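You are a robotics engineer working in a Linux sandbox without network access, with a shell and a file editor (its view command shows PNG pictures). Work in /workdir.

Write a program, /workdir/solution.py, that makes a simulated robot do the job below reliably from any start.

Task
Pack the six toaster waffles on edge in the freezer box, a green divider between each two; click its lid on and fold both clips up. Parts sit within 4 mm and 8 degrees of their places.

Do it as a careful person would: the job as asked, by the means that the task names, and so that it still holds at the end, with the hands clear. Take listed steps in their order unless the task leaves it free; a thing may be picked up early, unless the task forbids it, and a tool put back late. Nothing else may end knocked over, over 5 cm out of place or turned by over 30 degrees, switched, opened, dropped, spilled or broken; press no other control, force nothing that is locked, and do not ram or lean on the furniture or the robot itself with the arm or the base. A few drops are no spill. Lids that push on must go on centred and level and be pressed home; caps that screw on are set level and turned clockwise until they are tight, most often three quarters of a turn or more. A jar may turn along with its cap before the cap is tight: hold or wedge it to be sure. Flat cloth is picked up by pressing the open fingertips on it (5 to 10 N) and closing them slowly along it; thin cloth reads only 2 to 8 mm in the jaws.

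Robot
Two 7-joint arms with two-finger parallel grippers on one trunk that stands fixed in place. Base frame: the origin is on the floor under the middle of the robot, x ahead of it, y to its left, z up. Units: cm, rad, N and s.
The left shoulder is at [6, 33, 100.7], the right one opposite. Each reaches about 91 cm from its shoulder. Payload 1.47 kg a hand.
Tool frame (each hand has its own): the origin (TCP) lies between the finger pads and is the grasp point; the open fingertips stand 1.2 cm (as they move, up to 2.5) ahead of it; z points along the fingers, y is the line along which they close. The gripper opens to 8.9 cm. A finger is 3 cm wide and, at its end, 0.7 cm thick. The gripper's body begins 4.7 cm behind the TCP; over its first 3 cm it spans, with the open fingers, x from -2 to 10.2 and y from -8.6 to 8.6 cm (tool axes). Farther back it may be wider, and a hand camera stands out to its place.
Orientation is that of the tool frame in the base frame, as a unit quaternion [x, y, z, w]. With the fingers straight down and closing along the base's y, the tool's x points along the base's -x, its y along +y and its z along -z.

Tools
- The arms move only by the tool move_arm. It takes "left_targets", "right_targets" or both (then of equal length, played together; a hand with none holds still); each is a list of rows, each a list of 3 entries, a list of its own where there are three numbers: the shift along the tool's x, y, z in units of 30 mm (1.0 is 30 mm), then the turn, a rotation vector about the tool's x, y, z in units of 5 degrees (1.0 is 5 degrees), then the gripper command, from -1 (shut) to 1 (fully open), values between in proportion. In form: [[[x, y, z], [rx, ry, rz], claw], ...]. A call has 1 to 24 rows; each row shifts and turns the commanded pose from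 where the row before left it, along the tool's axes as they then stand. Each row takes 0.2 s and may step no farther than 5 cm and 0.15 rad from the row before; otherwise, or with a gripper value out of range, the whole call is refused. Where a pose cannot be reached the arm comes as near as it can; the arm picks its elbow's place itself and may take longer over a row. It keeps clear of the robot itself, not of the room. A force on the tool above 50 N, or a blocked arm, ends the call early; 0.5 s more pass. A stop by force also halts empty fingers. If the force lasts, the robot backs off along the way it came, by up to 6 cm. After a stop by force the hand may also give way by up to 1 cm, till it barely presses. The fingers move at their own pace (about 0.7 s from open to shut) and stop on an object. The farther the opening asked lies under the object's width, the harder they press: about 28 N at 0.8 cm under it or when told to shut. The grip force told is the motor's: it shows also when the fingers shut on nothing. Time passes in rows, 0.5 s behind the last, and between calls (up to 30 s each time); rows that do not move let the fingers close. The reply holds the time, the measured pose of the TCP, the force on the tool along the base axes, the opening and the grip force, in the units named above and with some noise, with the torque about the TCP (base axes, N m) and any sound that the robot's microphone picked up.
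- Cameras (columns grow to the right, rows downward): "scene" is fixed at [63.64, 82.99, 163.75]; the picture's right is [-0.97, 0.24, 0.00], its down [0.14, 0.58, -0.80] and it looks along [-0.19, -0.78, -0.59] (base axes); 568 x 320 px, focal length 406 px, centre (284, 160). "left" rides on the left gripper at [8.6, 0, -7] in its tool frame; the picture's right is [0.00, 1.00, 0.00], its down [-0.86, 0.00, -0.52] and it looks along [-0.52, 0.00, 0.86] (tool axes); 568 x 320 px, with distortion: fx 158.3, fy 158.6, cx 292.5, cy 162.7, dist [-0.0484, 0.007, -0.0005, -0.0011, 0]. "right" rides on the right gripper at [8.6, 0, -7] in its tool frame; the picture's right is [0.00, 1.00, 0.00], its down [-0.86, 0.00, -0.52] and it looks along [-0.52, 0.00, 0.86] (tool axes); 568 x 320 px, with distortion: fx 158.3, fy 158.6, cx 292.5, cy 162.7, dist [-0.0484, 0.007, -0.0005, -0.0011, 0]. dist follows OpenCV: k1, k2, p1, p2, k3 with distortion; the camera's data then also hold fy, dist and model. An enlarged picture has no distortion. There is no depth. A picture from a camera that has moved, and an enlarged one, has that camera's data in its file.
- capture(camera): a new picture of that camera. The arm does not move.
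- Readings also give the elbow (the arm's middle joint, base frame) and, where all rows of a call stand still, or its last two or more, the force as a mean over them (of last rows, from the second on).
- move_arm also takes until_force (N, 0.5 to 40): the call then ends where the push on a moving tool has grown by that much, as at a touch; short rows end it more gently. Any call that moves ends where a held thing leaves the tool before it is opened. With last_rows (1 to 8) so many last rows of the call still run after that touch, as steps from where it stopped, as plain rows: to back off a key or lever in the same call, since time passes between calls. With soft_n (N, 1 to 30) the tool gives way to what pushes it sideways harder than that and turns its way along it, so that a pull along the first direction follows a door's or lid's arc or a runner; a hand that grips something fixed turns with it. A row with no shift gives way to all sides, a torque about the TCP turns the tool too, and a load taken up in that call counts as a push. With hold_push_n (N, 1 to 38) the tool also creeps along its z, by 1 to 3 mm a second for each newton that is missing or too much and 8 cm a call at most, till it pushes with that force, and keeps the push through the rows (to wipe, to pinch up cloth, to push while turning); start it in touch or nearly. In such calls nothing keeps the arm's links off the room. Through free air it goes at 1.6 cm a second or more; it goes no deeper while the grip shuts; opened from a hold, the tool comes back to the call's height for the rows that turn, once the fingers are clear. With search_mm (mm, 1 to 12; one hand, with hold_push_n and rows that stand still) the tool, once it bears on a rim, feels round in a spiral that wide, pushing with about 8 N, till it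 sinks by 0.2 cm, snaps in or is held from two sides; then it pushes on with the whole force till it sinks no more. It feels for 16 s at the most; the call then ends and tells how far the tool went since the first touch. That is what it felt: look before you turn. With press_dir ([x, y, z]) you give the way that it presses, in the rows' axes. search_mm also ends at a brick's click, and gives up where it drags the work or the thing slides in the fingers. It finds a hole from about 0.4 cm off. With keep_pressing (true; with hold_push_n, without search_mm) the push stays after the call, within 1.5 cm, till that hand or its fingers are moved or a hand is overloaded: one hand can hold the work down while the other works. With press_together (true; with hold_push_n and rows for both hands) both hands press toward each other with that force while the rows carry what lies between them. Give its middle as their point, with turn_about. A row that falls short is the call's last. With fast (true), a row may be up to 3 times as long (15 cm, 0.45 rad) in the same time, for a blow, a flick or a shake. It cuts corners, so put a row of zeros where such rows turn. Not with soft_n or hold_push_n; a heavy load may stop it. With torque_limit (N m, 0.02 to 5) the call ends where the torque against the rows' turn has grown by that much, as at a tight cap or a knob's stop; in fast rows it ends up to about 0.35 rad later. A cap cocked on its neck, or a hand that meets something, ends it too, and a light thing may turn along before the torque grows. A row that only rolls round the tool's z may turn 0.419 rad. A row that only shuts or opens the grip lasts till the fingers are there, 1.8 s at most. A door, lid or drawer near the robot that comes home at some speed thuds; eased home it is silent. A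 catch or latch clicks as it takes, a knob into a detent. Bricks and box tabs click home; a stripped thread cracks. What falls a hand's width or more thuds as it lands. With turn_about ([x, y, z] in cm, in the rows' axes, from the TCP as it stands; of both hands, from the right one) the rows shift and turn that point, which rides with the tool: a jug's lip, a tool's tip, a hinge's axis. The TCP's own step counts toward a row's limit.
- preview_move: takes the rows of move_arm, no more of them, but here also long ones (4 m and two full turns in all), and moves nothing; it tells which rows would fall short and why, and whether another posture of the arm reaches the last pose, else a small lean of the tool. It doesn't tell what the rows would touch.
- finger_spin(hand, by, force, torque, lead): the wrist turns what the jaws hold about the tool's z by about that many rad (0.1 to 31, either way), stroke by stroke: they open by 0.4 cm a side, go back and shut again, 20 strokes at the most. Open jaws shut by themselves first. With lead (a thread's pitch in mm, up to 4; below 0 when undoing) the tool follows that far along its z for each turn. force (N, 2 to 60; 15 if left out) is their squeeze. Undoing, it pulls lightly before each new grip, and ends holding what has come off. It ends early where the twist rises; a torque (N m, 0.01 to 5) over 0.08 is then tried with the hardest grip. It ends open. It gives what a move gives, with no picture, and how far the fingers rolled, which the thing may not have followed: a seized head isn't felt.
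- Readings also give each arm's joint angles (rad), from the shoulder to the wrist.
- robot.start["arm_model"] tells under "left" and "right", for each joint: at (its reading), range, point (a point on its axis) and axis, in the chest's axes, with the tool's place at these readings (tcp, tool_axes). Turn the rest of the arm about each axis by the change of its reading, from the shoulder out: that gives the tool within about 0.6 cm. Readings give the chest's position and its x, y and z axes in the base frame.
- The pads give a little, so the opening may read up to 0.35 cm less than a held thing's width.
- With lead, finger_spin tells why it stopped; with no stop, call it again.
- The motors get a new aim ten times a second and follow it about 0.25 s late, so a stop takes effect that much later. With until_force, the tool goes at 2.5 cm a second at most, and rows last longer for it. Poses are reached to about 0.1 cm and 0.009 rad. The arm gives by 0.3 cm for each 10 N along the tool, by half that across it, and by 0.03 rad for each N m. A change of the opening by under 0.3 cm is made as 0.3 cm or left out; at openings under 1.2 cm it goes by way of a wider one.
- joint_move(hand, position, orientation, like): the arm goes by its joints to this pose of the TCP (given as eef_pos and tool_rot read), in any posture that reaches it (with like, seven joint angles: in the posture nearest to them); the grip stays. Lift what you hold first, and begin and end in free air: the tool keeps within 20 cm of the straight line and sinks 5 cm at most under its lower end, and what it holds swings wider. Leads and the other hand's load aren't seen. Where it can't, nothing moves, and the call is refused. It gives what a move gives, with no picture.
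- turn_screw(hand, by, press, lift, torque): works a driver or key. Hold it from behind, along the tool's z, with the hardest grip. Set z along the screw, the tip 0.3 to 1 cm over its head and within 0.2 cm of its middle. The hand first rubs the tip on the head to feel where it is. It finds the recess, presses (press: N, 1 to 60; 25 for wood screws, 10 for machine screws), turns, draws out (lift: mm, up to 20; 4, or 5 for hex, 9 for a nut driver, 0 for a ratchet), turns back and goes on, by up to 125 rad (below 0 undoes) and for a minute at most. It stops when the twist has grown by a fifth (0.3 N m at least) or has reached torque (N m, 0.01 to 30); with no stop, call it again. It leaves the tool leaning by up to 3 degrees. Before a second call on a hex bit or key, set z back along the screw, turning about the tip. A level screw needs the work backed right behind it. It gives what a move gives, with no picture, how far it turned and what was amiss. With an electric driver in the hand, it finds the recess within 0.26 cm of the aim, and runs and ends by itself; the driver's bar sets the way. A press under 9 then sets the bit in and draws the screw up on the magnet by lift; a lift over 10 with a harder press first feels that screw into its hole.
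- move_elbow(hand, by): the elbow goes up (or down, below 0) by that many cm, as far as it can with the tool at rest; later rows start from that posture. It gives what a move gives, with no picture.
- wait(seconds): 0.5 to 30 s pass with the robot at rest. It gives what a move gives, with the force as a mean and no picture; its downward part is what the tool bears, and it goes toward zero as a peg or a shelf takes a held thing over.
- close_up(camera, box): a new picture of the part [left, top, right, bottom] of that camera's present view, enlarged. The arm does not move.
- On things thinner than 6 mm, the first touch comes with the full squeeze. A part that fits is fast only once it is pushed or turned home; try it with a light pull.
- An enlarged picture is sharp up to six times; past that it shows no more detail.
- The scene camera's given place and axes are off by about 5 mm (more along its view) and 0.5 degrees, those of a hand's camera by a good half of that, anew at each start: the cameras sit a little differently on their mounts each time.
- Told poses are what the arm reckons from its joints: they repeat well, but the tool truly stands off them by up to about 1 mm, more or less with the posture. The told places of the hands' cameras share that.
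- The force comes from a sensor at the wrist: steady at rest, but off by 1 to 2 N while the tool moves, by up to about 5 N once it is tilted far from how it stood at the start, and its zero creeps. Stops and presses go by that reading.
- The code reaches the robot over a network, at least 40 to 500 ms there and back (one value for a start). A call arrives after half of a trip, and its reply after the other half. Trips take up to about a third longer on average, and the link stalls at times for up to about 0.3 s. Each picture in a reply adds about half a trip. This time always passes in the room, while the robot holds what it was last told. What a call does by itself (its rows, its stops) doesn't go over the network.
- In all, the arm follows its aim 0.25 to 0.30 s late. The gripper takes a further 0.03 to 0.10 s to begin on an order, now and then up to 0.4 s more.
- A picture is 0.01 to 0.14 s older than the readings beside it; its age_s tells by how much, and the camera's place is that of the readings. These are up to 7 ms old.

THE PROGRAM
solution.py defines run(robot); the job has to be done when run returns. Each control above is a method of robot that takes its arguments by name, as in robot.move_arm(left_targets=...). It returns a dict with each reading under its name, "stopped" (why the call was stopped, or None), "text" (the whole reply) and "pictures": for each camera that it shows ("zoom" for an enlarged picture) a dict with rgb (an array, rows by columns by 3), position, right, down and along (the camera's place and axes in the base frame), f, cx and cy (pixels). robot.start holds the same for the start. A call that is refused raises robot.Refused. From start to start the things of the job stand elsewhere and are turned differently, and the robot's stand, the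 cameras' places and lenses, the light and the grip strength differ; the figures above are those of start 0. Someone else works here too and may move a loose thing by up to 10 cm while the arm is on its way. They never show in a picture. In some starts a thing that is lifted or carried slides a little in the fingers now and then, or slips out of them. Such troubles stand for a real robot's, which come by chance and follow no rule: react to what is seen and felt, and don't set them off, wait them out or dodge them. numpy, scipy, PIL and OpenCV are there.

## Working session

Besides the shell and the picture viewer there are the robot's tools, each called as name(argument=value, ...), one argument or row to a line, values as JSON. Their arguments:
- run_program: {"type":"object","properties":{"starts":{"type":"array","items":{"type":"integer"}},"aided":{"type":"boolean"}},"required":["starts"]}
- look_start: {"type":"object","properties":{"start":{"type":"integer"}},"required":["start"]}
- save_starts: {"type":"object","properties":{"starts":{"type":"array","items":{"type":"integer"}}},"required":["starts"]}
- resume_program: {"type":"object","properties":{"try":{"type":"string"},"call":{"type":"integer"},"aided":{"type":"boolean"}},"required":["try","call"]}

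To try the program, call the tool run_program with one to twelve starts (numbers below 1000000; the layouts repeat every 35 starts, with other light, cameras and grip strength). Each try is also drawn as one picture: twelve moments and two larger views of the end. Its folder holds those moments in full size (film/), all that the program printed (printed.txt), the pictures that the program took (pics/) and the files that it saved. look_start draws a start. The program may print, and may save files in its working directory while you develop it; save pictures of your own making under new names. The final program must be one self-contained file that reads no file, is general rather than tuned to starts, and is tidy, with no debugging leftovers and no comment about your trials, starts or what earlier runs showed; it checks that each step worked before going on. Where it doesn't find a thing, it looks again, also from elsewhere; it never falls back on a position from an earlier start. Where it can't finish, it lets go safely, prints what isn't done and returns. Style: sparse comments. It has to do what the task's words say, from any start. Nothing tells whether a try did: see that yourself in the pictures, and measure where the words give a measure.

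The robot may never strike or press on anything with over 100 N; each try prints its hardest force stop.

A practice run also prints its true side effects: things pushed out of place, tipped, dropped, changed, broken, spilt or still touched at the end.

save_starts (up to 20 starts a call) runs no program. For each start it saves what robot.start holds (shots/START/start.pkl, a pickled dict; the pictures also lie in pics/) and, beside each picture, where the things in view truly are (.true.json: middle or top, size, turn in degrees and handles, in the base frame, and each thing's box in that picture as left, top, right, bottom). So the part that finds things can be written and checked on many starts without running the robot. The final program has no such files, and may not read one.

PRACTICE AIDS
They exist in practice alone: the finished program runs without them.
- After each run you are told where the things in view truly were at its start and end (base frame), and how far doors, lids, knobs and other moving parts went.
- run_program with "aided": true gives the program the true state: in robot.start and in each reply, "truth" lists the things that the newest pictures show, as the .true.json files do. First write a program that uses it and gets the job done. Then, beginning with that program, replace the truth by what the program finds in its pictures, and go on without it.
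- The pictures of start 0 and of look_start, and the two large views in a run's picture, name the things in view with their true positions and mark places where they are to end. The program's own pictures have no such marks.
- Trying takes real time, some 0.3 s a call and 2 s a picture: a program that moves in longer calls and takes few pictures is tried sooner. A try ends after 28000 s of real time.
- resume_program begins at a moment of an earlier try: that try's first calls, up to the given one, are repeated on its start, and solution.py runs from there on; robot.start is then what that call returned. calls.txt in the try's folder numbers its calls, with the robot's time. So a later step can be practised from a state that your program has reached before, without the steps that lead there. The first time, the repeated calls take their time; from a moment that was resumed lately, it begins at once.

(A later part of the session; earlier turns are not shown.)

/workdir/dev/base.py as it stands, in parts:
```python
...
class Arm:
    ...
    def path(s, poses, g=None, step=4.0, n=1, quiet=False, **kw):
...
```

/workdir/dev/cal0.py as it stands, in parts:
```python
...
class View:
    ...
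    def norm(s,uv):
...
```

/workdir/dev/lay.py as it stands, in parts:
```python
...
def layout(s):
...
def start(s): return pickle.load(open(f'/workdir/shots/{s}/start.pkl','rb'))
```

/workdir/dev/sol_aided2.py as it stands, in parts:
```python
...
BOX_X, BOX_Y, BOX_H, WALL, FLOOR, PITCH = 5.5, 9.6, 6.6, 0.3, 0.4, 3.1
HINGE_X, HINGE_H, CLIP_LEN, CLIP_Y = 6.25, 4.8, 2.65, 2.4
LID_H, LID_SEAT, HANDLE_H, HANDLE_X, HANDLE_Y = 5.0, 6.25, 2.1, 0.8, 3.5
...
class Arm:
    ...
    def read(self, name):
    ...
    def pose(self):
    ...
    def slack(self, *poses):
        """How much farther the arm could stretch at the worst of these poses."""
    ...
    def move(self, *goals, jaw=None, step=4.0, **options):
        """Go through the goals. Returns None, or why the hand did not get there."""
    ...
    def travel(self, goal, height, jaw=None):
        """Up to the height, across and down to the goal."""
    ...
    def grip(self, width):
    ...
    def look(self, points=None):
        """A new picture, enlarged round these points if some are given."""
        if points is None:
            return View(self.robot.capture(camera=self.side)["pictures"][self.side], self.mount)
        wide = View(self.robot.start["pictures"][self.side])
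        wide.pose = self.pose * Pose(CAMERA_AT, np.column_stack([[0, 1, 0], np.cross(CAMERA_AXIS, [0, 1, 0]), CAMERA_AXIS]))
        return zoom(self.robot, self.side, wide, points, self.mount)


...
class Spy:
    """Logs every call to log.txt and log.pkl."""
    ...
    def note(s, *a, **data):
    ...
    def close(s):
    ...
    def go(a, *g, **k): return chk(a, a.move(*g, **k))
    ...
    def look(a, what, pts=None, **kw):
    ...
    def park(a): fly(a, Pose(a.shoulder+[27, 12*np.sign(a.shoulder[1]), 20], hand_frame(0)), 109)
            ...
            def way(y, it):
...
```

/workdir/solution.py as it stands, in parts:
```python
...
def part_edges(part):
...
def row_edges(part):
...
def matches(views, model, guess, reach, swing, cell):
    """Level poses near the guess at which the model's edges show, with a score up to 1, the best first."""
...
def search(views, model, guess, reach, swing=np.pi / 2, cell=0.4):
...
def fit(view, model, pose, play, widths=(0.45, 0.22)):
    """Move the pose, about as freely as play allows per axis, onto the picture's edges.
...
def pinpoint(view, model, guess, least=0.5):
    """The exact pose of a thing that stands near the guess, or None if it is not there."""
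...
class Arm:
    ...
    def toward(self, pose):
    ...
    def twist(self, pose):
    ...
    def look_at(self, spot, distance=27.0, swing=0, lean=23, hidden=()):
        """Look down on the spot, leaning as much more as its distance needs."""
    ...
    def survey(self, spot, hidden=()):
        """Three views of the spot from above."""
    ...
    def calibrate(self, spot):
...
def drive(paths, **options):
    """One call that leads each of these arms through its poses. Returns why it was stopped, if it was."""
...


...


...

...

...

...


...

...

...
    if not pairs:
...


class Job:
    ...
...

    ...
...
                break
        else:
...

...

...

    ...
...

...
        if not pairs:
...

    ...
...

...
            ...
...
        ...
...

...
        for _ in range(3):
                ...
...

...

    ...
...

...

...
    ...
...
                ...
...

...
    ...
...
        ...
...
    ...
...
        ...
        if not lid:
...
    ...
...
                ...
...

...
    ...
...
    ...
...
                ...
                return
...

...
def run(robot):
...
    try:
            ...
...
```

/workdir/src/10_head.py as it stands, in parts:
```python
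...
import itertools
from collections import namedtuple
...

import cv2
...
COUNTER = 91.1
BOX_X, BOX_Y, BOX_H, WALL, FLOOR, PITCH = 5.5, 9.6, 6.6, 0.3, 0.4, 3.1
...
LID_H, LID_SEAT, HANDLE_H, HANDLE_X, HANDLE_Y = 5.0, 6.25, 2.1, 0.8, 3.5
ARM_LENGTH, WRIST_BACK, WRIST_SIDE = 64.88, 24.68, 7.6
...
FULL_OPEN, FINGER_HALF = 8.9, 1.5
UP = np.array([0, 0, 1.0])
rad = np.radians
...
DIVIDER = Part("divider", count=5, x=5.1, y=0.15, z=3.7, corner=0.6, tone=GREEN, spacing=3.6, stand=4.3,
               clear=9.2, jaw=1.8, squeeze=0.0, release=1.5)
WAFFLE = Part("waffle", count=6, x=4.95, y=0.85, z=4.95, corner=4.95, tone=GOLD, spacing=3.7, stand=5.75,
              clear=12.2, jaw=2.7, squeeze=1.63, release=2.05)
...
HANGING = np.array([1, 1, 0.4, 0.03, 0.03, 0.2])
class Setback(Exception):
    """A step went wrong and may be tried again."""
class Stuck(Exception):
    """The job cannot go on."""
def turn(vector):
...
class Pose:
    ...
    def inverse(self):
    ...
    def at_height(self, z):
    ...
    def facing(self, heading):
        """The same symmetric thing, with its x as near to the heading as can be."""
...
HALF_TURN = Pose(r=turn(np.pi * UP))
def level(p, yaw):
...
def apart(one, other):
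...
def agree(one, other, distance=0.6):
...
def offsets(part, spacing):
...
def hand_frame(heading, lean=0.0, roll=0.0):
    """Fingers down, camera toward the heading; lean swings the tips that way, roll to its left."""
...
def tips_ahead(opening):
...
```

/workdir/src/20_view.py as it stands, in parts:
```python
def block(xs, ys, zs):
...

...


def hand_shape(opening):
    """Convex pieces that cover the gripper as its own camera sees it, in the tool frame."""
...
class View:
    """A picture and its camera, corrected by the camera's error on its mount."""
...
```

```bash
cd /workdir
cat > src/60_job.py <<'E'


def part_hold(part, lean):
    """The tool's pose on a part that it takes from above by its faces."""
    r = hand_frame(0, rad(lean))
    depth = 2.6 if part is DIVIDER else 2.1 - 1.25 * r[0, 2]
    return Pose([0.9 * r[0, 2], 0, part.z - depth] - 2.45 * r[:, 2], r)


def lid_hold(heading, lean, width):
    """The tool's pose on the lid's handle, with the fingertips just clear of its top."""
    r = hand_frame(heading, rad(lean))
    lowest = turn(heading * UP) @ [-FINGER_HALF * max(0, 1 - lean / 45), 0, LID_H + 0.25]
    return Pose(lowest - r @ [-FINGER_HALF, 0, tips_ahead(width)], r)


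class Pusher:
    """A way for one shut hand to fold the clip on the +x side of a box pose."""

    def __init__(self, arm, side, inward, first_lean, last_lean, roll):
        self.arm, self.side, self.inward, self.leans, self.roll = arm, side, inward, (first_lean, last_lean), roll
        self.tip = np.array([FINGER_HALF if inward else -FINGER_HALF, 0, 2.45])
        self.above, self.shut = self.at(10, 7), self.at(6.4, 6.9, 1)
        self.possible = arm.twist(self.shut) < 2.2 and arm.slack(self.above, self.shut) > 1.2
        self.effort = abs(roll) + 25 * arm.twist(self.shut) + (last_lean - 35 if inward else first_lean + 5 * last_lean)
        self.forearm = np.linspace(arm.shoulder, self.shut([0, 0, -WRIST_BACK]), 12)[:, :2]

    def at(self, x, z, progress=0.0):
        r = hand_frame(np.pi * self.inward, rad(np.interp(progress, (0, 1), self.leans)), rad(self.roll))
        return self.side * Pose([x, 0, z] - r @ self.tip, r)

    def span(self):
        return self.side.inverse()(self.arm.pose(self.tip))[0]


def clip_plan(arms, box):
    """The easiest pair of pushers for the two clips, with the arms well apart."""
    def ways(arm, side):
        leans = ((0, 0, 0), (0, 10, 0), (0, 20, 0), (0, 20, 4), (1, 35, 35), (1, 45, 45), (1, 55, 55))
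        rolls = (0, 15, -15, 25, -25, 35, -35, 45, -45)
        pushers = [Pusher(arm, side, inward, first, last - 12 * (abs(roll) > 25 and not inward), roll)
                   for (inward, first, last), roll in itertools.product(leans, rolls)]
        return [pusher for pusher in pushers if pusher.possible]

    def effort(pair):
        gap = min(np.linalg.norm(a.forearm - b.forearm[-1], axis=1).min() for a, b in (pair, pair[::-1]))
        return pair[0].effort + pair[1].effort + 12 * max(0, 26 - gap)

    pairs = [pair for side in (box, box * HALF_TURN)
             for pair in itertools.product(ways(arms[0], side), ways(arms[1], side * HALF_TURN))]
    if not pairs:
        raise Stuck("the clips are out of reach")
    return min(pairs, key=effort)


class Job:
    def __init__(self, robot):
        self.robot, self.readings = robot, dict(robot.start, sounds="")
        self.arms = [Arm(robot, side, self.readings) for side in ("left", "right")]
        self.arm = self.box = self.lid = self.way_back = None
        self.stands = {}

    def use(self, arm):
        if arm is not self.arm:
            self.arms[arm is self.arms[0]].park()
            self.arm = arm
        if arm.mount is None and self.box:
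            arm.calibrate(self.box * Pose([-12, 0, 0]))

    def locate(self, name, model, guess, least, hidden=()):
        """Look for a thing at the guess, then round about it."""
        ring = [guess + 22 * turn(angle * UP)[:, 0] for angle in self.arm.toward(guess) + rad([180, 90, 0, -90])]
        for spot in [guess, *ring]:
            for _ in range(2):
                views = self.arm.survey(spot, hidden)
                found, score = search(views, model, search(views, model, spot, 24)[0], 4.5, 0.12, 0.2)
                if score > least and apart(found, spot) < 7:
                    return found.facing(guess.yaw)
                spot = found
        raise Stuck(f"the {name} cannot be found")

    def locate_box(self):
        self.box = self.locate("box", box_edges, self.box, 0.4)

    def get_bearings(self):
        views = [View(self.robot.start["pictures"]["scene"])]
        views += [arm.view(self.robot.start["pictures"][arm.side]) for arm in self.arms]
        hint = search(views, lid_edges, Pose([60, 0, COUNTER]), 60, cell=0.6)[0]
        self.arms.sort(key=lambda arm: apart(hint, Pose(arm.shoulder)))
        for aside, arm in itertools.product((0.45, 1.3), self.arms):
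            self.use(arm)
            spot = Pose([55, aside * arm.shoulder[1], COUNTER])
            views = [arm.look_at(spot, 34, lean=40)]
            (box, box_score), (self.lid, lid_score) = (search(views, model, spot, 46) for model in (box_edges, lid_edges))
            if box_score > 0.4 and lid_score > 0.6:
                break
        else:
            raise Stuck("the box and its lid cannot be found")
        self.arms.sort(key=lambda arm: apart(self.lid, Pose(arm.shoulder)))
        self.box = box.facing(self.arms[0].toward(box))
        self.use(self.arms[0])

    def find_stand(self, part):
        """The row of parts, looked for first on the robot's side of what has been found."""
        last = self.stands.get(DIVIDER, self.box)
        guess = (last + -13 * self.box.r[:, 0]).at_height(COUNTER + part.stand)
        self.stands[part] = self.locate(f"{part.name}s", row_edges(part), guess, 0.35, [self.box(BOX_BULK)])
        return [self.stands[part] * Pose([0, y, 0]) for y in offsets(part, part.spacing)]

    def take_stock(self, part, count):
        """Where the parts that are still to be packed stand now."""
        views = self.arm.survey(self.stands[part], [self.box(BOX_BULK)])
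        found = itertools.islice(matches(views, part_edges(part), self.stands[part], 21, 0.6, 0.2), count)
        return [pose for pose, score in found if score > 0.3]

    def slot(self, part, y):
        return self.box * Pose([0, y, FLOOR + part.z])

    def next_transfer(self, part, stock, free):
        """Share the parts out among the free places so that all can be reached, and choose the next."""
        def easiest(y, item):
            slot, ways = self.slot(part, y), [(1e3, None, None, item)]
            for arm, lean, turned in itertools.product(self.arms, (15, 25, 35, 45), (0, 1)):
                hold, source = part_hold(part, lean), item.facing(slot.yaw + turned * np.pi)
                above = (source + 4.5 * UP, slot.at_height(COUNTER + 8.4 + part.z))
                if arm.twist(source * hold) < 2.3 and arm.slack(*[pose * hold for pose in above]) > 1:
                    spread = (apart(source, shoulder) - apart(slot, shoulder)) ** 2 / 1000
                    ways.append((lean + 15 * turned + 50 * (arm is self.arms[1]) - spread, arm, hold, source))
            return min(ways, key=lambda way: way[0])

        shoulder = Pose(self.arms[0].shoulder)
        ways = [[easiest(y, item) for item in stock] for y in free]
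        pairs = zip(*linear_sum_assignment([[way[0] for way in row] for row in ways]))
        pairs = [(ways[i][j][1] is self.arms[0], apart(stock[j], shoulder), i, j) for i, j in pairs if ways[i][j][1]]
        if not pairs:
            raise Stuck(f"no {part.name} stands within reach, and {len(free)} more are needed")
        i, j = min(pairs)[2:]
        del stock[j]
        return (*ways[i][j][1:], free[i])

    def sight_part(self, part, pose):
        view = self.arm.look(pose(block((-6, 6), (-5, 5), (-part.z, part.z))))
        return pinpoint(view, part_edges(part), pose, 0.55)

    def sight_box(self, hidden=()):
        """Take the box's pose from a new picture. Returns the picture if the box is where it was."""
        view = self.arm.look(self.box(block((-9.5, 10), (-10.5, 10.5), (4, 7))), hidden)
        expected, found = self.box, pinpoint(view, box_edges, self.box, 0.4)
        if found:
            self.box = found
        else:
            self.locate_box()
        return view if found and agree(found, expected, 0.8) else None

    def pick(self, part, item, hold):
        """Grip the part where it stands. Returns the tool's pose on it."""
        arm = self.arm
        for _ in range(3):
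            arm.travel(item * hold + 4.5 * UP, jaw=part.jaw)
            expected, item = item, self.sight_part(part, item)
            if not item:
                raise Setback(f"a {part.name} is not where it was")
            if agree(item, expected):
                break
        if arm.move(item * hold + 3.2 * UP, item * hold, until_force=4):
            raise Setback(f"the fingers met something beside a {part.name}")
        self.way_back = arm.aim
        arm.grip(part.squeeze)
        hold = Pose((item.inverse() * arm.pose).p * [1, 0, 1], hold.r)
        arm.move(arm.aim + 3.5 * UP, step=1)
        return hold

    def carry(self, part, hold, y):
        """Bring the part over its place. Returns the tool's pose on it as seen there."""
        for _ in range(3):
            above = self.slot(part, y).at_height(COUNTER + part.clear + part.z) * hold
            self.arm.travel(above, above.p[2])
            view = self.sight_box()
            if view:
                held = self.arm.pose * hold.inverse()
                seen, share = fit(view, part_edges(part), held, np.array([1, 1, 0, 0, 0, 0]), (0.8, 0.45, 0.22))
                if share < 0.25:
                    raise Setback(f"the {part.name} is no longer in the fingers")
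                slid = (held.inverse() * seen).p[0]
                return Pose([-slid, 0, 0]) * hold if abs(slid) > 0.45 else hold
        raise Stuck("the box cannot be made out")

    def lower(self, part, hold, y):
        """Lower the part into its place. Returns whether it went far enough to be let go."""
        goal = self.slot(part, y) * hold
        self.arm.move(goal + 0.1 * UP, step=1, until_force=4)
        return self.arm.pose.p[2] - goal.p[2] < 3

    def insert_waffle(self, hold, y):
        self.arm.move(self.slot(WAFFLE, y) * hold + 8.6 * UP)
        return self.lower(WAFFLE, hold, y)

    def insert_divider(self, hold, y):
        """Lead the far corner into its slot first, slide it up to the wall, then swing the near one down."""
        def cornered(x, height, tilt):
            corner = Pose([DIVIDER.x, 0, -DIVIDER.z])
            swung = Pose([x, aside, BOX_H - FLOOR + height], turn([0, rad(tilt), 0]))
            return self.slot(DIVIDER, y) * corner * swung * corner.inverse() * hold

        arm = self.arm
        for ahead, aside in ((0.03, 0), (0.2, 0), (0.1, 0.22), (0.1, -0.22), (0.5, 0), (0.2, 0.4), (0.2, -0.4)):
            arm.move(cornered(-0.45, 2, 7))
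            depth = -0.6
            if arm.move(cornered(-0.45, depth, 7), step=0.25, until_force=3):
                depth += arm.pose.p[2] - cornered(-0.45, depth, 7).p[2] + 0.6
                arm.move(cornered(-0.45, depth, 7))
            swing = [cornered(ahead, depth, 7)] * 2 + [cornered(ahead, depth, 0), cornered(ahead - 0.05, depth - 0.6, 0)]
            if not arm.move(*swing, step=0.2, until_force=5):
                self.box *= Pose([ahead - 0.05, aside, 0])
                if self.lower(DIVIDER, hold, y):
                    return True
            arm.move(arm.aim.at_height(cornered(0, 2.6, 0).p[2]), cornered(0, 2.6, 0), step=1)
            if not self.sight_box():
                self.carry(DIVIDER, hold, y)
        return False

    def put_back(self, jaw):
        """Set what the hand holds down where it was taken."""
        way_back, self.way_back = self.way_back, None
        self.arm.travel(way_back + 8 * UP, way_back.p[2] + 11.5)
        self.arm.move(way_back, step=1, until_force=4)
        self.let_go(jaw)

    def let_go(self, jaw):
        self.way_back = None
        self.arm.grip(jaw)
        self.arm.move(self.arm.aim + 4.5 * UP, step=2)

    def is_seated(self, part, hold, y):
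        slot = self.slot(part, y)
        above = slot * hold + 4.5 * UP
        self.arm.travel(above, above.p[2] + min(apart(above, self.arm.aim), 4))
        seen = self.sight_part(part, slot)
        return bool(seen) and agree(seen, slot, 0.9)

    def pack(self, part):
        self.use(self.arms[0])
        stock, free = self.find_stand(part), offsets(part, PITCH)
        for _ in range(part.count + 10):
            arm, hold, item, y = self.next_transfer(part, stock, free)
            self.use(arm)
            try:
                held = self.carry(part, self.pick(part, item, hold), y)
                if (self.insert_divider if part is DIVIDER else self.insert_waffle)(held, y):
                    self.let_go(part.release)
                else:
                    self.put_back(part.release)
            except Setback as setback:
                self.recover(setback, part.jaw)
            if self.is_seated(part, hold, y):
                free.remove(y)
            if not free:
                return
            if len(stock) < len(free):
                stock = self.take_stock(part, len(free))
        raise Stuck(f"{len(free)} {part.name}s would not go in")

    def recover(self, setback, jaw):
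        print("Trying again:", setback)
        if self.way_back and "left the tool" not in str(setback):
            self.put_back(jaw)
        else:
            self.let_go(jaw)

    def lid_way(self):
        """The easiest grip on the handle that reaches both the lid and the box."""
        arm, ways = self.arm, []
        for lean, quarter, box in itertools.product(range(10, 61, 10), range(4), (self.box, self.box * HALF_TURN)):
            width = 2 * (HANDLE_X if quarter % 2 else HANDLE_Y)
            hold = lid_hold(quarter * np.pi / 2, lean, width)
            if arm.slack(self.lid * hold + 3 * UP, box * hold + 11 * UP) > 1:
                ways.append((lean + 4.6 * width + 10 * (arm.twist(box * hold) + arm.twist(self.lid * hold)), hold, width, box))
        if not ways:
            raise Stuck("the lid is out of reach")
        return min(ways, key=lambda way: way[0])[1:]

    def sight_lid(self, pose):
        return pinpoint(self.arm.look(pose(LID_BULK * [1.25, 1.15, 1])), lid_edges, pose, 0.55)

    def pick_lid(self, hold, width):
        arm = self.arm
        arm.travel(self.lid * hold + 3 * UP, jaw=min(width + 2.4, FULL_OPEN))
        lid = self.sight_lid(self.lid)
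        if not lid:
            raise Setback("the lid is not where it was")
        if arm.move(lid * hold + 2.6 * UP, lid * hold, until_force=4):
            raise Setback("the fingers met something beside the handle")
        if abs(arm.grip(width - 1.2) - width) > 0.6:
            raise Setback("the fingers missed the handle")
        self.lid, self.way_back = self.sight_lid(lid) or lid, arm.aim
        return self.lid.inverse() * arm.pose

    def lid_is_home(self):
        return self.readings["sounds"].rfind("snap") > self.readings["sounds"].rfind("pop")

    def press_lid(self):
        arm, rest = self.arm, self.arm.aim
        while not self.lid_is_home() and arm.read("force")[2] < 38 and rest.p[2] - arm.aim.p[2] < 6:
            arm.move(arm.aim + -0.35 * UP, step=0.2, pressing=True)
        arm.move(rest, pressing=True)
        return self.lid_is_home()

    def set_lid_on(self, hold):
        arm, height = self.arm, (self.box * hold).p[2] + 12
        beside = self.box.facing(arm.toward(self.box)) * Pose([-15, 0, 0])
        arm.travel((beside.facing(self.box.yaw) * hold).at_height(height), height)
        before = self.box
        self.sight_box([(arm.pose * hold.inverse())(LID_BULK)])
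        if agree(before, self.box, 0.5):
            self.box = before
        arm.travel((self.box * hold).at_height(height), height)
        for x, y in ((0, 0), (0, 0), (0.25, 0), (-0.25, 0), (0, 0.25), (0, -0.25)):
            held = arm.pose * hold.inverse()
            seen, share = fit(arm.look(held(LID_BULK * [1.25, 1.15, 1])), lid_edges, held, HANGING, (1.2, 0.5, 0.22))
            if share > 0.4:
                hold = seen.inverse() * arm.pose
            goal = self.box * Pose([x, y, LID_SEAT]) * hold
            arm.move(goal + 4.8 * UP)
            if not arm.move(goal + 0.8 * UP, step=1, until_force=4):
                arm.move(goal + -0.6 * UP, step=0.2, until_force=4)
            if arm.pose.p[2] - goal.p[2] < 0.25 and self.press_lid():
                return True
            arm.move(goal + 4.8 * UP, step=1)
        return False

    def close_lid(self):
        self.use(self.arms[0])
        for attempt in range(5):
            if attempt:
                self.lid = self.locate("lid", lid_edges, self.lid, 0.65)
            hold, width, self.box = self.lid_way()
            jaw = min(width + 2.4, FULL_OPEN)
            self.arm.travel(self.box * hold + 11 * UP, jaw=jaw)
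            self.sight_box()
            try:
                if self.set_lid_on(self.pick_lid(hold, width)):
                    self.let_go(jaw)
                    return
                self.put_back(jaw)
            except Setback as setback:
                self.recover(setback, jaw)
        raise Stuck("the lid would not click on")

    def locate_closed_box(self):
        lid = self.box + LID_SEAT * UP
        lid = self.sight_lid(lid) or self.locate("closed box", lid_edges, lid, 0.65)
        self.box = lid.at_height(COUNTER)

    def fold(self, pusher):
        arm = pusher.arm
        arm.move(pusher.at(9.7, 4.3), until_force=4)
        low = np.clip(pusher.side.inverse()(arm.pose(pusher.tip))[2] + 0.05, 4.3, 4.9)
        angles = rad([0, 0, 10, 20, 30, 40, 50, 60, 68, 75])
        arm.move(*[pusher.at(HINGE_X + 2.4 * np.cos(a), low + (6.85 - low) * np.sin(a), a / angles[-1]) for a in angles],
                 pressing=True)

    def squeeze(self, plan):
        """Press both clips home at once, so that each hand backs the other. Returns whether both took."""
        rests = [pusher.arm.aim for pusher in plan]
        for _ in range(30):
            drive({p.arm: [p.arm.aim + (0.4 * (rest.p[2] - p.arm.pose.p[2]) * UP - 0.13 * p.side.r[:, 0])]
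                   for p, rest in zip(plan, rests)})
            force = max(np.linalg.norm(p.arm.read("force")) for p in plan)
            clicks = self.readings["sounds"].count("click")
            if clicks >= 2 or force > 40 or not self.lid_is_home():
                break
        # Two clicks at once sound as one; then the width between the fingertips tells.
        shut = clicks >= 2 or (clicks == 1 and sum(p.span() for p in plan) + 0.016 * force < SHUT_WIDTH)
        drive({p.arm: [Pose((p.arm.aim.p + rest.p) / 2, rest.r), rest, rest + 2.5 * p.side.r[:, 0]]
               for p, rest in zip(plan, rests)})
        return shut

    def shut_clips(self):
        for _ in range(3):
            self.locate_closed_box()
            plan, shut = clip_plan(self.arms, self.box), False
            try:
                for pusher in plan:
                    pusher.arm.travel(pusher.above, COUNTER + 18, jaw=0)
                for pusher in plan:
                    self.fold(pusher)
                shut = self.squeeze(plan)
            except Setback as setback:
                print("Trying again:", setback)
            self.arms[1].park()
            self.arm.travel(self.arm.aim.at_height(COUNTER + 18))
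            self.arm.look_at(self.box, 31)
            if shut and self.lid_is_home():
                return
        raise Stuck("the clips would not catch")

    def withdraw(self):
        if self.way_back:
            with suppress(Setback):
                self.put_back(min(self.arm.read("opening") + 1, FULL_OPEN))
        for arm in self.arms[::-1]:
            with suppress(Setback):
                arm.park()


def run(robot):
    job = Job(robot)
    steps = [("finding the box", job.get_bearings), ("packing the dividers", lambda: job.pack(DIVIDER)),
             ("packing the waffles", lambda: job.pack(WAFFLE)), ("clicking the lid on", job.close_lid),
             ("folding the clips up", job.shut_clips)]
    try:
        while steps:
            steps[0][1]()
            del steps[0]
        print("Done: the box is packed, its lid is on and both clips are up.")
    except (Setback, Stuck, robot.Refused) as trouble:
        print(f"Stopped: {trouble}. Not done: {', '.join(name for name, _ in steps)}.")
    job.withdraw()
E
python - <<'E'
s=open('/workdir/src/10_head.py').read()
s=s.replace("from collections import namedtuple\n","from collections import namedtuple\nfrom contextlib import suppress\n")
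s=s.replace("HINGE_X, HINGE_H, CLIP_LEN, CLIP_Y = 6.25, 4.8, 2.65, 2.4","HINGE_X, HINGE_H, CLIP_LEN, CLIP_Y, SHUT_WIDTH = 6.25, 4.8, 2.65, 2.4, 13.2")
open('/workdir/src/10_head.py','w').write(s)
s=open('/workdir/src/20_view.py').read()
s=s.replace('''def hand_shape(''','''BOX_BULK = block((-BOX_X, BOX_X), (-BOX_Y, BOX_Y), (0, 9))
LID_BULK = block((-BOX_X - 0.3, BOX_X + 0.3), (-BOX_Y - 0.3, BOX_Y + 0.3), (0, LID_H))


def hand_shape(''')
open('/workdir/src/20_view.py','w').write(s)
E
cat > dev/hooks.py <<'E'

_run = run
def run(robot):
    import traceback
    spy = Spy(robot); G = globals()
    def show(x):
        if isinstance(x, Pose): return '<%.2f %.2f %.2f y%.1f t%.1f>' % (*x.p, np.degrees(x.yaw), np.degrees(np.arccos(np.clip(abs(x.r[2, 2]), 0, 1))))
        if isinstance(x, Part): return x.name
        if isinstance(x, Arm): return x.side
        if isinstance(x, Pusher): return f'{x.arm.side} in{x.inward} {x.leans} r{x.roll}'
        if isinstance(x, View): return 'V'
        if isinstance(x, (float, np.floating)): return '%.2f' % x
        if isinstance(x, (list, tuple)): return '(' + ' '.join(map(show, x)) + ')'
        if isinstance(x, (np.ndarray, Job)): return ''
        if callable(x): return x.__qualname__.split('.')[0]
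        return str(x)
    def hook(owner, name):
        f = G[name] if owner is None else getattr(owner, name)
        def g(*a, **k):
            try: out = f(*a, **k)
            except Exception as e: spy.note(name, show(a), 'RAISED', repr(e)[:150]); raise
            if name == 'look':
                s = a[0]; m = s.mount or Pose(); st = [x.name for x in traceback.extract_stack() if x.name not in ('g', '<listcomp>', '<lambda>')]
                spy.log.append(dict(note=st[-1], stack=st[-5:], pic=spy.npic-1, truth=spy.truth, side=s.side, p=s.pose.p, r=s.pose.r, opening=float(s.read('opening')), mount=(m.p, m.r)))
            else: spy.note(name, show(a), '->', show(out))
            return out
        G.__setitem__(name, g) if owner is None else setattr(owner, name, g)
    for n in ('search', 'fit', 'mount_error', 'clip_plan'): hook(None, n)
    hook(Arm, 'look')
    for n in list(vars(Job)):
        if callable(getattr(Job, n)) and not n.startswith('_') and n not in ('slot', 'use', 'lid_is_home'): hook(Job, n)
    try: G.get('experiment', _run)(spy)
    finally: spy.close()
E
cat > dev/mk.sh <<'E'
#!/bin/sh
# dev/mk.sh [extra.py]: dev build with Spy; dev/mk.sh final: the plain program
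cd /workdir
if [ "$1" = final ]; then cat src/*.py > solution.py; else cat src/*.py dev/spy.py dev/hooks.py $1 > solution.py; fi
python -m py_compile solution.py && wc -l solution.py
E
chmod +x dev/mk.sh; cp solution.py dev/sol_aided2.py; dev/mk.sh
cat > dev/t_plan.py <<'E'
import sys,glob; sys.path.insert(0,'/workdir/dev'); import lay
for f in sorted(glob.glob('/workdir/src/*.py')): exec(compile(open(f).read(),f,'exec'))
class R: pass
for s in range(35):
    r=R(); r.start=lay.start(s); L=lay.layout(s); j=Job(r)
    g=lambda n:[level([*t['centre'][:2],COUNTER],rad(t['yaw'])) for t in L[n]]
    j.lid=g('freezer box lid')[0]; j.arms.sort(key=lambda a:apart(j.lid,Pose(a.shoulder))); j.arm=j.arms[0]; j.box=g('freezer box')[0]; j.box=j.box.facing(j.arm.toward(j.box))
    try:
        P=clip_plan(j.arms,j.box); gap=min(np.linalg.norm(a.forearm - b.forearm[-1], axis=1).min() for a, b in (P, P[::-1]))
        print(s,j.box.p[:2],round(np.degrees(j.box.yaw)),[(p.arm.side[0],p.inward,p.leans,p.roll) for p in P],round(gap),'holder',np.round(j.box.inverse()(np.mean([d.p for d in g('divider')],0))[:2]))
    except Stuck as e: print(s,e)
E
python dev/t_plan.py
```

```text
1020 solution.py
0 [ 60.1 -22.3] -38 [('r', 0, (0, -12), 35), ('l', 1, (35, 35), 0)] 31 holder [-16.   7.]
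1 [ 63.2 -25.6] -59 [('r', 0, (0, -12), 35), ('l', 1, (35, 35), 0)] 37 holder [-18.  -6.]
2 [ 63.6 -25.3] -45 [('r', 0, (0, -12), 35), ('l', 1, (35, 35), 0)] 32 holder [-14.  -2.]
3 [ 65.8 -12.8] -38 [('r', 0, (0, -12), 35), ('l', 1, (35, 35), 0)] 35 holder [-15.   0.]
4 [ 57.7 -21.5] -47 [('r', 0, (0, -12), 35), ('l', 1, (35, 35), 0)] 34 holder [-14.  -4.]
5 [ 65.4 -18.2] -43 [('r', 0, (0, -12), 35), ('l', 1, (35, 35), 0)] 34 holder [-16.   3.]
6 [ 65. -34.] -31 [('r', 0, (0, -12), 35), ('l', 1, (35, 35), -15)] 28 holder [-15.   9.]
7 [ 61.6 -22.2] -30 [('r', 0, (0, -12), 35), ('l', 1, (35, 35), 0)] 27 holder [-17.   4.]
8 [ 68.2 -23.7] 50 [('r', 1, (35, 35), 0), ('l', 0, (0, -12), -45)] 41 holder [-2. 20.]
9 [ 63.1 -23.1] -61 [('r', 0, (0, -12), 35), ('l', 1, (35, 35), 0)] 38 holder [-16.  -5.]
10 [ 60.5 -20.4] -65 [('r', 0, (0, -12), 35), ('l', 1, (35, 35), 0)] 39 holder [-16.  -7.]
11 [ 61.2 -29.4] -44 [('r', 0, (0, -12), 35), ('l', 1, (35, 35), 0)] 30 holder [-15.  -2.]
12 [ 67.1 -13.6] -59 [('r', 0, (0, -12), 35), ('l', 1, (35, 35), 0)] 39 holder [-17.  -2.]
13 [ 64.8 -24.1] -28 [('r', 0, (0, -12), 35), ('l', 1, (35, 35), 0)] 26 holder [-16.   5.]
14 [ 60.4 -35.7] -44 [('r', 0, (0, -12), 35), ('l', 1, (35, 35), 0)] 27 holder [-16.  -3.]
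15 [ 63.7 -24.8] -40 [('r', 0, (0, -12), 35), ('l', 1, (35, 35), 0)] 31 holder [-23.  -1.]
16 [ 61.5 -22.2] -24 [('r', 0, (0, -12), 45), ('l', 1, (35, 35), 0)] 26 holder [-16.   6.]
17 [ 60.5 -22.8] -36 [('r', 0, (0, -12), 35), ('l', 1, (35, 35), 0)] 30 holder [-18.   6.]
18 [ 64.5 -22.8] -45 [('r', 0, (0, -12), 35), ('l', 1, (35, 35), 0)] 33 holder [-18.   1.]
19 [ 58.3 -27.1] -82 [('r', 0, (0, -12), 35), ('l', 1, (35, 35), 0)] 40 holder [-18. -12.]
20 [ 65.4 -31.2] -50 [('r', 0, (0, -12), 35), ('l', 1, (35, 35), 0)] 32 holder [-15.  -4.]
21 [ 58.2 -27.3] -44 [('r', 0, (0, -12), 35), ('l', 1, (35, 35), 0)] 31 holder [-19.   2.]
22 [ 69.6 -24. ] -53 [('r', 0, (0, -12), 35), ('l', 1, (35, 35), 0)] 36 holder [-20.   0.]
23 [ 57.8 -26.2] -46 [('r', 0, (0, -12), 35), ('l', 1, (35, 35), 0)] 32 holder [-17.   4.]
24 [ 66.  -17.1] -51 [('r', 0, (0, -12), 35), ('l', 1, (35, 35), 0)] 37 holder [-15.  -2.]
25 [ 59.3 -23. ] -42 [('r', 0, (0, -12), 35), ('l', 1, (35, 35), 0)] 32 holder [-14.  -1.]
26 [ 62.8 -29.7] -52 [('r', 0, (0, -12), 35), ('l', 1, (35, 35), 0)] 33 holder [-17.  -0.]
27 [ 63.  -29.5] -66 [('r', 0, (0, -12), 35), ('l', 1, (35, 35), 0)] 38 holder [-16.  -9.]
28 [ 55.3 -25.5] -43 [('r', 0, (0, -12), 35), ('l', 1, (35, 35), 0)] 31 holder [-15.  -2.]
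29 [ 59.6 -18.6] -40 [('r', 0, (0, -12), 35), ('l', 1, (35, 35), 0)] 33 holder [-15.   4.]
30 [ 63.6 -20.2] -49 [('r', 0, (0, -12), 35), ('l', 1, (35, 35), 0)] 36 holder [-16.  -6.]
31 [ 64.5 -19.7] -49 [('r', 0, (0, -12), 35), ('l', 1, (35, 35), 0)] 36 holder [-17.  -3.]
32 [65.  25.7] -3 [('l', 0, (20, 4), -25), ('r', 0, (0, -12), -45)] 28 holder [-15.  -1.]
33 [ 62.7 -23. ] -58 [('r', 0, (0, -12), 35), ('l', 1, (35, 35), 0)] 37 holder [-18.  -4.]
34 [ 62.2 -34.4] -27 [('r', 0, (0, -12), 35), ('l', 1, (35, 35), -15)] 26 holder [-17.   1.]
```

```bash
cd /workdir && python - <<'E'
s=open('/workdir/src/60_job.py').read()
s=s.replace("self.effort = abs(roll) + 25 * arm.twist(self.shut) + (last_lean - 35 if inward else first_lean + 5 * last_lean)",
"strain = last_lean - 35 if inward else first_lean + 5 * max(last_lean, 0)\n        self.effort = strain + abs(roll) + 25 * arm.twist(self.shut)")
s=s.replace('''            arm.calibrate(self.box * Pose([-12, 0, 0]))
''','''            arm.calibrate(self.next_to(self.box))

    def next_to(self, pose):
        """The neighbouring place in the row of things that begins with the lid."""
        return pose + (pose.p - self.lid.p) * [1, 1, 0] * 15 / apart(pose, self.lid)
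''')
s=s.replace('''        """The row of parts, looked for first on the robot's side of what has been found."""
        last = self.stands.get(DIVIDER, self.box)
        guess = (last + -13 * self.box.r[:, 0]).at_height(COUNTER + part.stand)
''','''        guess = self.next_to(self.stands.get(DIVIDER, self.box)).at_height(COUNTER + part.stand)
''')
open('/workdir/src/60_job.py','w').write(s)
E
python dev/t_plan.py | grep -v "(0, 0), 0), ('l', 1, (35, 35), 0)"; dev/mk.sh
```

```text
0 [ 60.1 -22.3] -38 [('r', 0, (0, 0), 0), ('l', 1, (35, 35), -15)] 26 holder [-16.   7.]
2 [ 63.6 -25.3] -45 [('r', 0, (0, 0), 15), ('l', 1, (35, 35), 0)] 26 holder [-14.  -2.]
3 [ 65.8 -12.8] -38 [('r', 0, (0, 0), 15), ('l', 1, (35, 35), 0)] 28 holder [-15.   0.]
4 [ 57.7 -21.5] -47 [('r', 0, (0, 0), 0), ('l', 1, (45, 45), 0)] 27 holder [-14.  -4.]
5 [ 65.4 -18.2] -43 [('r', 0, (0, 0), 15), ('l', 1, (35, 35), 0)] 28 holder [-16.   3.]
6 [ 65. -34.] -31 [('r', 0, (0, 0), 15), ('l', 1, (35, 35), -25)] 26 holder [-15.   9.]
7 [ 61.6 -22.2] -30 [('r', 0, (0, 0), 0), ('l', 1, (35, 35), -25)] 26 holder [-17.   4.]
8 [ 68.2 -23.7] 50 [('r', 1, (35, 35), 0), ('l', 0, (0, -12), -45)] 41 holder [-2. 20.]
11 [ 61.2 -29.4] -44 [('r', 0, (0, 0), 25), ('l', 1, (35, 35), 0)] 27 holder [-15.  -2.]
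12 [ 67.1 -13.6] -59 [('r', 0, (10, 0), 0), ('l', 1, (35, 35), 0)] 29 holder [-17.  -2.]
13 [ 64.8 -24.1] -28 [('r', 0, (0, -12), 35), ('l', 1, (35, 35), 0)] 26 holder [-16.   5.]
14 [ 60.4 -35.7] -44 [('r', 0, (0, 0), 0), ('l', 1, (35, 35), -25)] 26 holder [-16.  -3.]
15 [ 63.7 -24.8] -40 [('r', 0, (0, 0), 25), ('l', 1, (35, 35), 0)] 27 holder [-23.  -1.]
16 [ 61.5 -22.2] -24 [('r', 0, (0, 0), 0), ('l', 1, (35, 35), -35)] 27 holder [-16.   6.]
17 [ 60.5 -22.8] -36 [('r', 0, (0, 0), 25), ('l', 1, (35, 35), 0)] 26 holder [-18.   6.]
18 [ 64.5 -22.8] -45 [('r', 0, (0, 0), 15), ('l', 1, (35, 35), 0)] 27 holder [-18.   1.]
20 [ 65.4 -31.2] -50 [('r', 0, (0, 0), 15), ('l', 1, (35, 35), 0)] 26 holder [-15.  -4.]
21 [ 58.2 -27.3] -44 [('r', 0, (0, 0), 0), ('l', 1, (35, 35), -15)] 26 holder [-19.   2.]
22 [ 69.6 -24. ] -53 [('r', 0, (0, 0), 15), ('l', 1, (35, 35), 0)] 29 holder [-20.   0.]
23 [ 57.8 -26.2] -46 [('r', 0, (0, 0), 15), ('l', 1, (35, 35), 0)] 26 holder [-17.   4.]
24 [ 66.  -17.1] -51 [('r', 0, (10, 0), 0), ('l', 1, (35, 35), 0)] 27 holder [-15.  -2.]
25 [ 59.3 -23. ] -42 [('r', 0, (0, 0), 15), ('l', 1, (35, 35), 0)] 26 holder [-14.  -1.]
26 [ 62.8 -29.7] -52 [('r', 0, (0, 0), 0), ('l', 1, (45, 45), 0)] 26 holder [-17.  -0.]
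28 [ 55.3 -25.5] -43 [('r', 0, (0, 0), 0), ('l', 1, (35, 35), -15)] 26 holder [-15.  -2.]
29 [ 59.6 -18.6] -40 [('r', 0, (0, 0), 0), ('l', 1, (45, 45), 0)] 26 holder [-15.   4.]
32 [65.  25.7] -3 [('l', 0, (20, 4), -25), ('r', 0, (0, -12), -45)] 28 holder [-15.  -1.]
34 [ 62.2 -34.4] -27 [('r', 0, (0, 0), 25), ('l', 1, (35, 35), -25)] 27 holder [-17.   1.]
1023 solution.py
```

run_program(
  starts=[0],
  aided=true,
)

```text
start 0: the program ran to its end; ended at 500 s after 303 calls; force stops 0; side effects: none; picture: runs/017_start0/film.png
truly, at the start (base frame, cm): freezer box middle [60.1, -22.3, 94.3], turned -38.0 degrees; divider middle [46.8, -12.5, 95.3], turned -39.0 degrees; divider middle [49.0, -9.7, 95.3], turned -39.0 degrees; divider middle [51.3, -6.8, 95.3], turned -39.0 degrees; divider middle [53.5, -4.0, 95.3], turned -39.0 degrees; divider middle [55.7, -1.2, 95.3], turned -39.0 degrees; toaster waffle middle [32.7, -5.3, 96.7], turned -49.0 degrees; toaster waffle middle [35.5, -2.9, 96.7], turned -49.0 degrees; toaster waffle middle [38.3, -0.4, 96.7], turned -49.0 degrees; toaster waffle middle [41.1, 2.0, 96.7], turned -49.0 degrees; toaster waffle middle [43.9, 4.4, 96.7], turned -49.0 degrees; toaster waffle middle [46.7, 6.8, 96.7], turned -49.0 degrees; freezer box lid middle [78.6, -36.2, 94.5], turned -116.0 degrees; heat dial middle [76.0, 51.6, 96.9], turned to 0.0 degrees (shut 0.0, open 180.0); left box clip middle [53.9, -17.6, 95.9], turned to 90.0 degrees (shut 0.0, open 90.0); batter bowl middle [56.4, 16.5, 95.5], turned -135.0 degrees
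truly, at the end (base frame, cm): freezer box middle [59.9, -23.0, 94.3], turned -38.0 degrees; divider middle [59.9, -23.0, 95.1], turned -38.0 degrees; divider middle [58.0, -25.5, 95.1], turned -38.0 degrees; divider middle [56.1, -27.9, 95.1], turned -38.0 degrees; toaster waffle middle [60.9, -21.9, 96.4], turned -38.0 degrees; toaster waffle middle [59.0, -24.3, 96.4], turned -38.0 degrees; toaster waffle middle [56.9, -26.6, 96.4], turned -38.0 degrees; toaster waffle middle [55.1, -29.2, 96.4], turned -38.0 degrees; freezer box lid middle [59.9, -23.0, 100.7], turned -38.0 degrees; left box clip middle [55.0, -19.2, 97.4], turned to -0.0 degrees (shut 0.0, open 90.0); right box clip middle [64.8, -26.9, 97.4], turned to -0.0 degrees (shut 0.0, open 90.0); batter bowl middle [56.4, 16.5, 95.5], turned -135.0 degrees
truly, parts that move: heat dial turns from 0 (shut) to 180 (open) degrees: 0 at the start, 0 to 0 on the way, 0 at the end; left box clip turns from 0 (shut) to 90 (open) degrees: 90 at the start, -0 to 90 on the way, -0 at the end; right box clip turns from 0 (shut) to 90 (open) degrees: 90 at the start, -0 to 90 on the way, -0 at the end
Done: the box is packed, its lid is on and both clips are up.
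```

```bash
cd /workdir; sed 's/ q\[[^]]*\]//; s/STOP in row/STOP/; s/ (right hand): the force on.*/ touch/; s/move_ //' runs/017_start0/log.txt | cut -c1-190 | awk 'NR<=88' | grep -v capture
```

```text
# search ((V V V) lid_edges <60.00 0.00 91.10 y0.0 t0.0> 60) -> (<77.40 -36.00 91.10 y66.3 t0.0> 0.64)
1 t5.5 l n22 p[32.98, 45.03, 120.74] F[-0.1, 0.1, -0.1] o8.87/0.1  
2 t11.0 r n24 p[48.19, -17.38, 117.81] F[-0.3, -0.2, 0.1] o8.87/0.0  
# search ((V) box_edges <55.00 -14.86 91.10 y0.0 t0.0> 46) -> (<59.80 -22.06 91.10 y-38.6 t0.0> 0.71)
# search ((V) lid_edges <55.00 -14.86 91.10 y0.0 t0.0> 46) -> (<78.20 -35.66 91.10 y64.3 t0.0> 0.96)
# next_to ( <59.80 -22.06 91.10 y-38.6 t0.0>) -> <47.74 -13.14 91.10 y-38.6 t0.0>
4 t13.9 r n1 p[48.19, -17.37, 117.8] F[0.0, 0.0, -0.2] o8.87/0.0  
5 t17.0 r n12 p[48.19, -15.37, 109.13] F[0.1, -0.2, 0.0] o8.87/0.1  
7 t20.4 r n12 p[51.34, -11.48, 109.21] F[-0.1, -0.1, 0.1] o8.87/0.0  
9 t22.7 r n6 p[39.05, -17.24, 116.95] F[0.0, -0.5, 0.1] o8.87/0.1  
11 t26.0 r n12 p[46.33, -11.49, 109.13] F[-0.4, -0.8, 0.3] o8.87/0.0  
# fit (V open_fingers <48.19 -15.37 109.13 y100.4 t24.9> (0.50 0.50 0.50 0 0 0) (0.90 0.50 0.30)) -> (<47.91 -15.52 108.90 y100.4 t24.9> 0.86)
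# fit (V open_fingers <51.34 -11.48 109.21 y25.2 t0.1> (0.50 0.50 0.50 0 0 0) (0.90 0.50 0.30)) -> (<50.95 -11.41 108.96 y25.2 t0.1> 0.74)
# fit (V open_fingers <39.05 -17.24 116.95 y25.6 t46.1> (0.50 0.50 0.50 0 0 0) (0.90 0.50 0.30)) -> (<38.95 -17.06 116.67 y25.6 t46.1> 0.73)
# fit (V open_fingers <46.33 -11.49 109.13 y-49.5 t25.0> (0.50 0.50 0.50 0 0 0) (0.90 0.50 0.30)) -> (<46.37 -11.20 108.81 y-49.5 t25.0> 0.62)
# mount_error ((V V V V) (<48.19 -15.37 109.13 y100.4 t24.9> <51.34 -11.48 109.21 y25.2 t0.1> <39.05 -17.24 116.95 y25.6 t46.1> <46.33 -11.49 109.13 y-49.5 t25.0>)) -> <0.32 -0.08 -0.27 y-0.
# get_bearings () -> None
# next_to ( <59.80 -22.06 91.10 y-38.6 t0.0>) -> <47.74 -13.14 91.10 y-38.6 t0.0>
13 t30.1 r n9 p[45.26, -21.83, 114.01] F[0.1, 0.2, 0.4] o8.87/0.1  
15 t31.5 r n2 p[45.96, -14.01, 114.02] F[-0.2, -0.1, 0.4] o8.87/0.1  
17 t32.8 r n2 p[39.37, -9.59, 113.97] F[0.0, -0.1, 0.1] o8.87/0.0  
# search ((V V V) row_edges <47.74 -13.14 95.40 y-38.6 t0.0> 24) -> (<50.94 -7.14 95.40 y-38.6 t0.0> 0.59)
# search ((V V V) row_edges <50.94 -7.14 95.40 y-38.6 t0.0> 4.50 0.12 0.20) -> (<50.94 -6.94 95.40 y-38.6 t0.0> 0.47)
# locate ( dividers row_edges <47.74 -13.14 95.40 y-38.6 t0.0> 0.35 ()) -> <50.94 -6.94 95.40 y-38.6 t0.0>
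# find_stand ( divider) -> (<46.45 -12.57 95.40 y-38.6 t0.0> <48.69 -9.76 95.40 y-38.6 t0.0> <50.94 -6.94 95.40 y-38.6 t0.0> <53.18 -4.13 95.40 y-38.6 t0.0> <55.43 -1.31 95.40 y-38.6 t0.0>)
# next_transfer ( divider (<48.69 -9.76 95.40 y-38.6 t0.0> <50.94 -6.94 95.40 y-38.6 t0.0> <53.18 -4.13 95.40 y-38.6 t0.0> <55.43 -1.31 95.40 y-38.6 t0.0>) (-6.20 -3.10 0.00 3.10 6.20)) -> (
19 t36.6 r n12 p[46.17, -12.27, 103.39] F[0.1, 0.3, 0.5] o1.77/0.1  
20 close_up {'camera': 'right', 'box': [232, 117, 354, 238]} pic 8
# search ((V) part_edges <46.45 -12.57 95.40 y-38.6 t0.0> 1.60 0.14 0.15) -> (<46.60 -12.57 95.40 y-38.6 t0.0> 0.94)
# fit (V part_edges <46.60 -12.57 95.40 y-38.6 t0.0> ) -> (<46.60 -12.54 95.40 y-38.1 t0.0> 0.70)
# sight_part ( divider <46.45 -12.57 95.40 y-38.6 t0.0>) -> <46.60 -12.54 95.40 y-38.1 t0.0>
21 t39.5 r n2 p[46.29, -12.24, 98.88] F[0.2, -0.2, 0.0] o1.77/0.1  
22 t40.6 r n1 p[46.29, -12.23, 98.89] F[0.1, -0.2, -0.2] o0.29/25.1  
23 t42.1 r n4 p[46.28, -12.26, 102.47] F[0.1, -0.2, -0.3] o0.29/24.4  
# pick ( divider <46.45 -12.57 95.40 y-38.6 t0.0> <-0.40 0.00 3.47 y0.0 t15.0>) -> <-0.43 0.00 3.49 y0.0 t15.0>
24 t45.0 r n7 p[63.31, -16.9, 107.49] F[0.1, 0.1, -0.1] o0.29/24.8  
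25 close_up {'camera': 'right', 'box': [251, 78, 442, 231]} pic 9
# search ((V) box_edges <59.80 -22.06 91.10 y-38.6 t0.0> 1.60 0.14 0.15) -> (<59.95 -22.36 91.10 y-37.4 t0.0> 0.85)
# fit (V box_edges <59.95 -22.36 91.10 y-37.4 t0.0> ) -> (<59.93 -22.35 91.10 y-37.7 t0.0> 0.52)
# sight_box () -> V
# fit (V part_edges <63.64 -17.17 104.00 y-38.5 t0.2>  (0.80 0.45 0.22)) -> (<63.52 -17.25 104.00 y-38.5 t0.2> 0.87)
# carry ( divider <-0.43 0.00 3.49 y0.0 t15.0> 6.20) -> <-0.43 0.00 3.49 y0.0 t15.0>
26 t47.1 r n1 p[63.82, -17.49, 107.42] F[0.0, 0.0, -0.1] o0.29/25.2  
27 t50.0 r n11 p[63.88, -17.47, 104.94] F[0.3, -0.1, -0.5] o0.29/25.4  
28 t53.5 r n14 p[63.4, -17.22, 103.67] F[0.5, 0.0, -0.4] o0.29/24.8  
29 t56.2 r n5 p[63.39, -17.15, 98.84] F[-0.2, 0.0, -0.3] o0.29/25.5  
# lower ( divider <-0.43 0.00 3.49 y0.0 t15.0> 6.20) -> True
# insert_divider ( <-0.43 0.00 3.49 y0.0 t15.0> 6.20) -> True
30 t57.3 r n1 p[63.38, -17.18, 98.85] F[0.1, -0.1, -0.1] o1.48/0.0  
31 t58.6 r n3 p[63.34, -17.12, 103.3] F[0.2, -0.3, -0.2] o1.48/0.1  
# let_go ( 1.50) -> None
32 t59.7 r n2 p[63.33, -17.27, 103.24] F[-0.1, 0.0, 0.1] o1.48/0.1  
33 close_up {'camera': 'right', 'box': [230, 117, 351, 238]} pic 10
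# search ((V) part_edges <63.70 -17.43 95.20 y-37.7 t0.0> 1.60 0.14 0.15) -> (<63.70 -17.58 95.20 y-37.7 t0.0> 0.70)
# fit (V part_edges <63.70 -17.58 95.20 y-37.7 t0.0> ) -> (<63.46 -17.38 95.20 y-38.0 t0.0> 0.66)
# sight_part ( divider <63.70 -17.43 95.20 y-37.7 t0.0>) -> <63.46 -17.38 95.20 y-38.0 t0.0>
# is_seated ( divider <-0.40 0.00 3.47 y0.0 t15.0> 6.20) -> True
# next_transfer ( divider (<50.94 -6.94 95.40 y-38.6 t0.0> <53.18 -4.13 95.40 y-38.6 t0.0> <55.43 -1.31 95.40 y-38.6 t0.0>) (-6.20 -3.10 0.00 3.10)) -> (right <-0.40 0.00 3.47 y0.0 t15.0> <4
34 t63.3 r n9 p[48.3, -9.49, 103.43] F[0.2, -0.3, 0.1] o1.8/0.0  
35 close_up {'camera': 'right', 'box': [230, 116, 352, 237]} pic 11
# search ((V) part_edges <48.69 -9.76 95.40 y-38.6 t0.0> 1.60 0.14 0.15) -> (<48.84 -9.76 95.40 y-38.6 t0.0> 0.94)
# fit (V part_edges <48.84 -9.76 95.40 y-38.6 t0.0> ) -> (<48.81 -9.76 95.40 y-38.1 t0.0> 0.76)
# sight_part ( divider <48.69 -9.76 95.40 y-38.6 t0.0>) -> <48.81 -9.76 95.40 y-38.1 t0.0>
36 t66.1 r n2 p[48.46, -9.47, 98.94] F[0.4, -0.2, 0.2] o1.8/0.1  
37 t67.6 r n1 p[48.47, -9.49, 98.92] F[0.0, -0.2, 0.1] o0.29/24.3  
38 t69.1 r n4 p[48.45, -9.51, 102.49] F[0.1, 0.1, -0.4] o0.29/24.9  
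# pick ( divider <48.69 -9.76 95.40 y-38.6 t0.0> <-0.40 0.00 3.47 y0.0 t15.0>) -> <-0.43 0.00 3.52 y0.0 t15.0>
39 t71.5 r n7 p[61.53, -19.58, 107.53] F[0.2, -0.1, -0.5] o0.29/24.7  
40 close_up {'camera': 'right', 'box': [223, 79, 415, 232]} pic 12
# search ((V) box_edges <59.91 -22.34 91.10 y-37.7 t0.0> 1.60 0.14 0.15) -> (<59.76 -22.34 91.10 y-37.7 t0.0> 0.90)
# fit (V box_edges <59.76 -22.34 91.10 y-37.7 t0.0> ) -> (<59.90 -22.41 91.10 y-38.0 t0.0> 0.45)
# sight_box () -> V
# fit (V part_edges <61.86 -19.85 104.01 y-37.7 t0.2>  (0.80 0.45 0.22)) -> (<61.81 -19.98 104.01 y-37.7 t0.2> 0.87)
# carry ( divider <-0.43 0.00 3.52 y0.0 t15.0> 3.10) -> <-0.43 0.00 3.52 y0.0 t15.0>
41 t72.9 r n1 p[61.91, -19.98, 107.61] F[0.2, 0.1, -0.3] o0.29/24.9  
42 t75.8 r n11 p[61.92, -19.95, 104.9] F[0.3, 0.0, -0.5] o0.29/24.7  
43 t79.4 r n14 p[61.52, -19.75, 103.71] F[0.2, -0.1, -0.2] o0.29/25.1  
44 t82.0 r n5 p[61.48, -19.75, 99.03] F[2.0, -0.4, 2.3] o0.29/25.1  
# lower ( divider <-0.43 0.00 3.52 y0.0 t15.0> 3.10) -> True
# insert_divider ( <-0.43 0.00 3.52 y0.0 t15.0> 3.10) -> True
```

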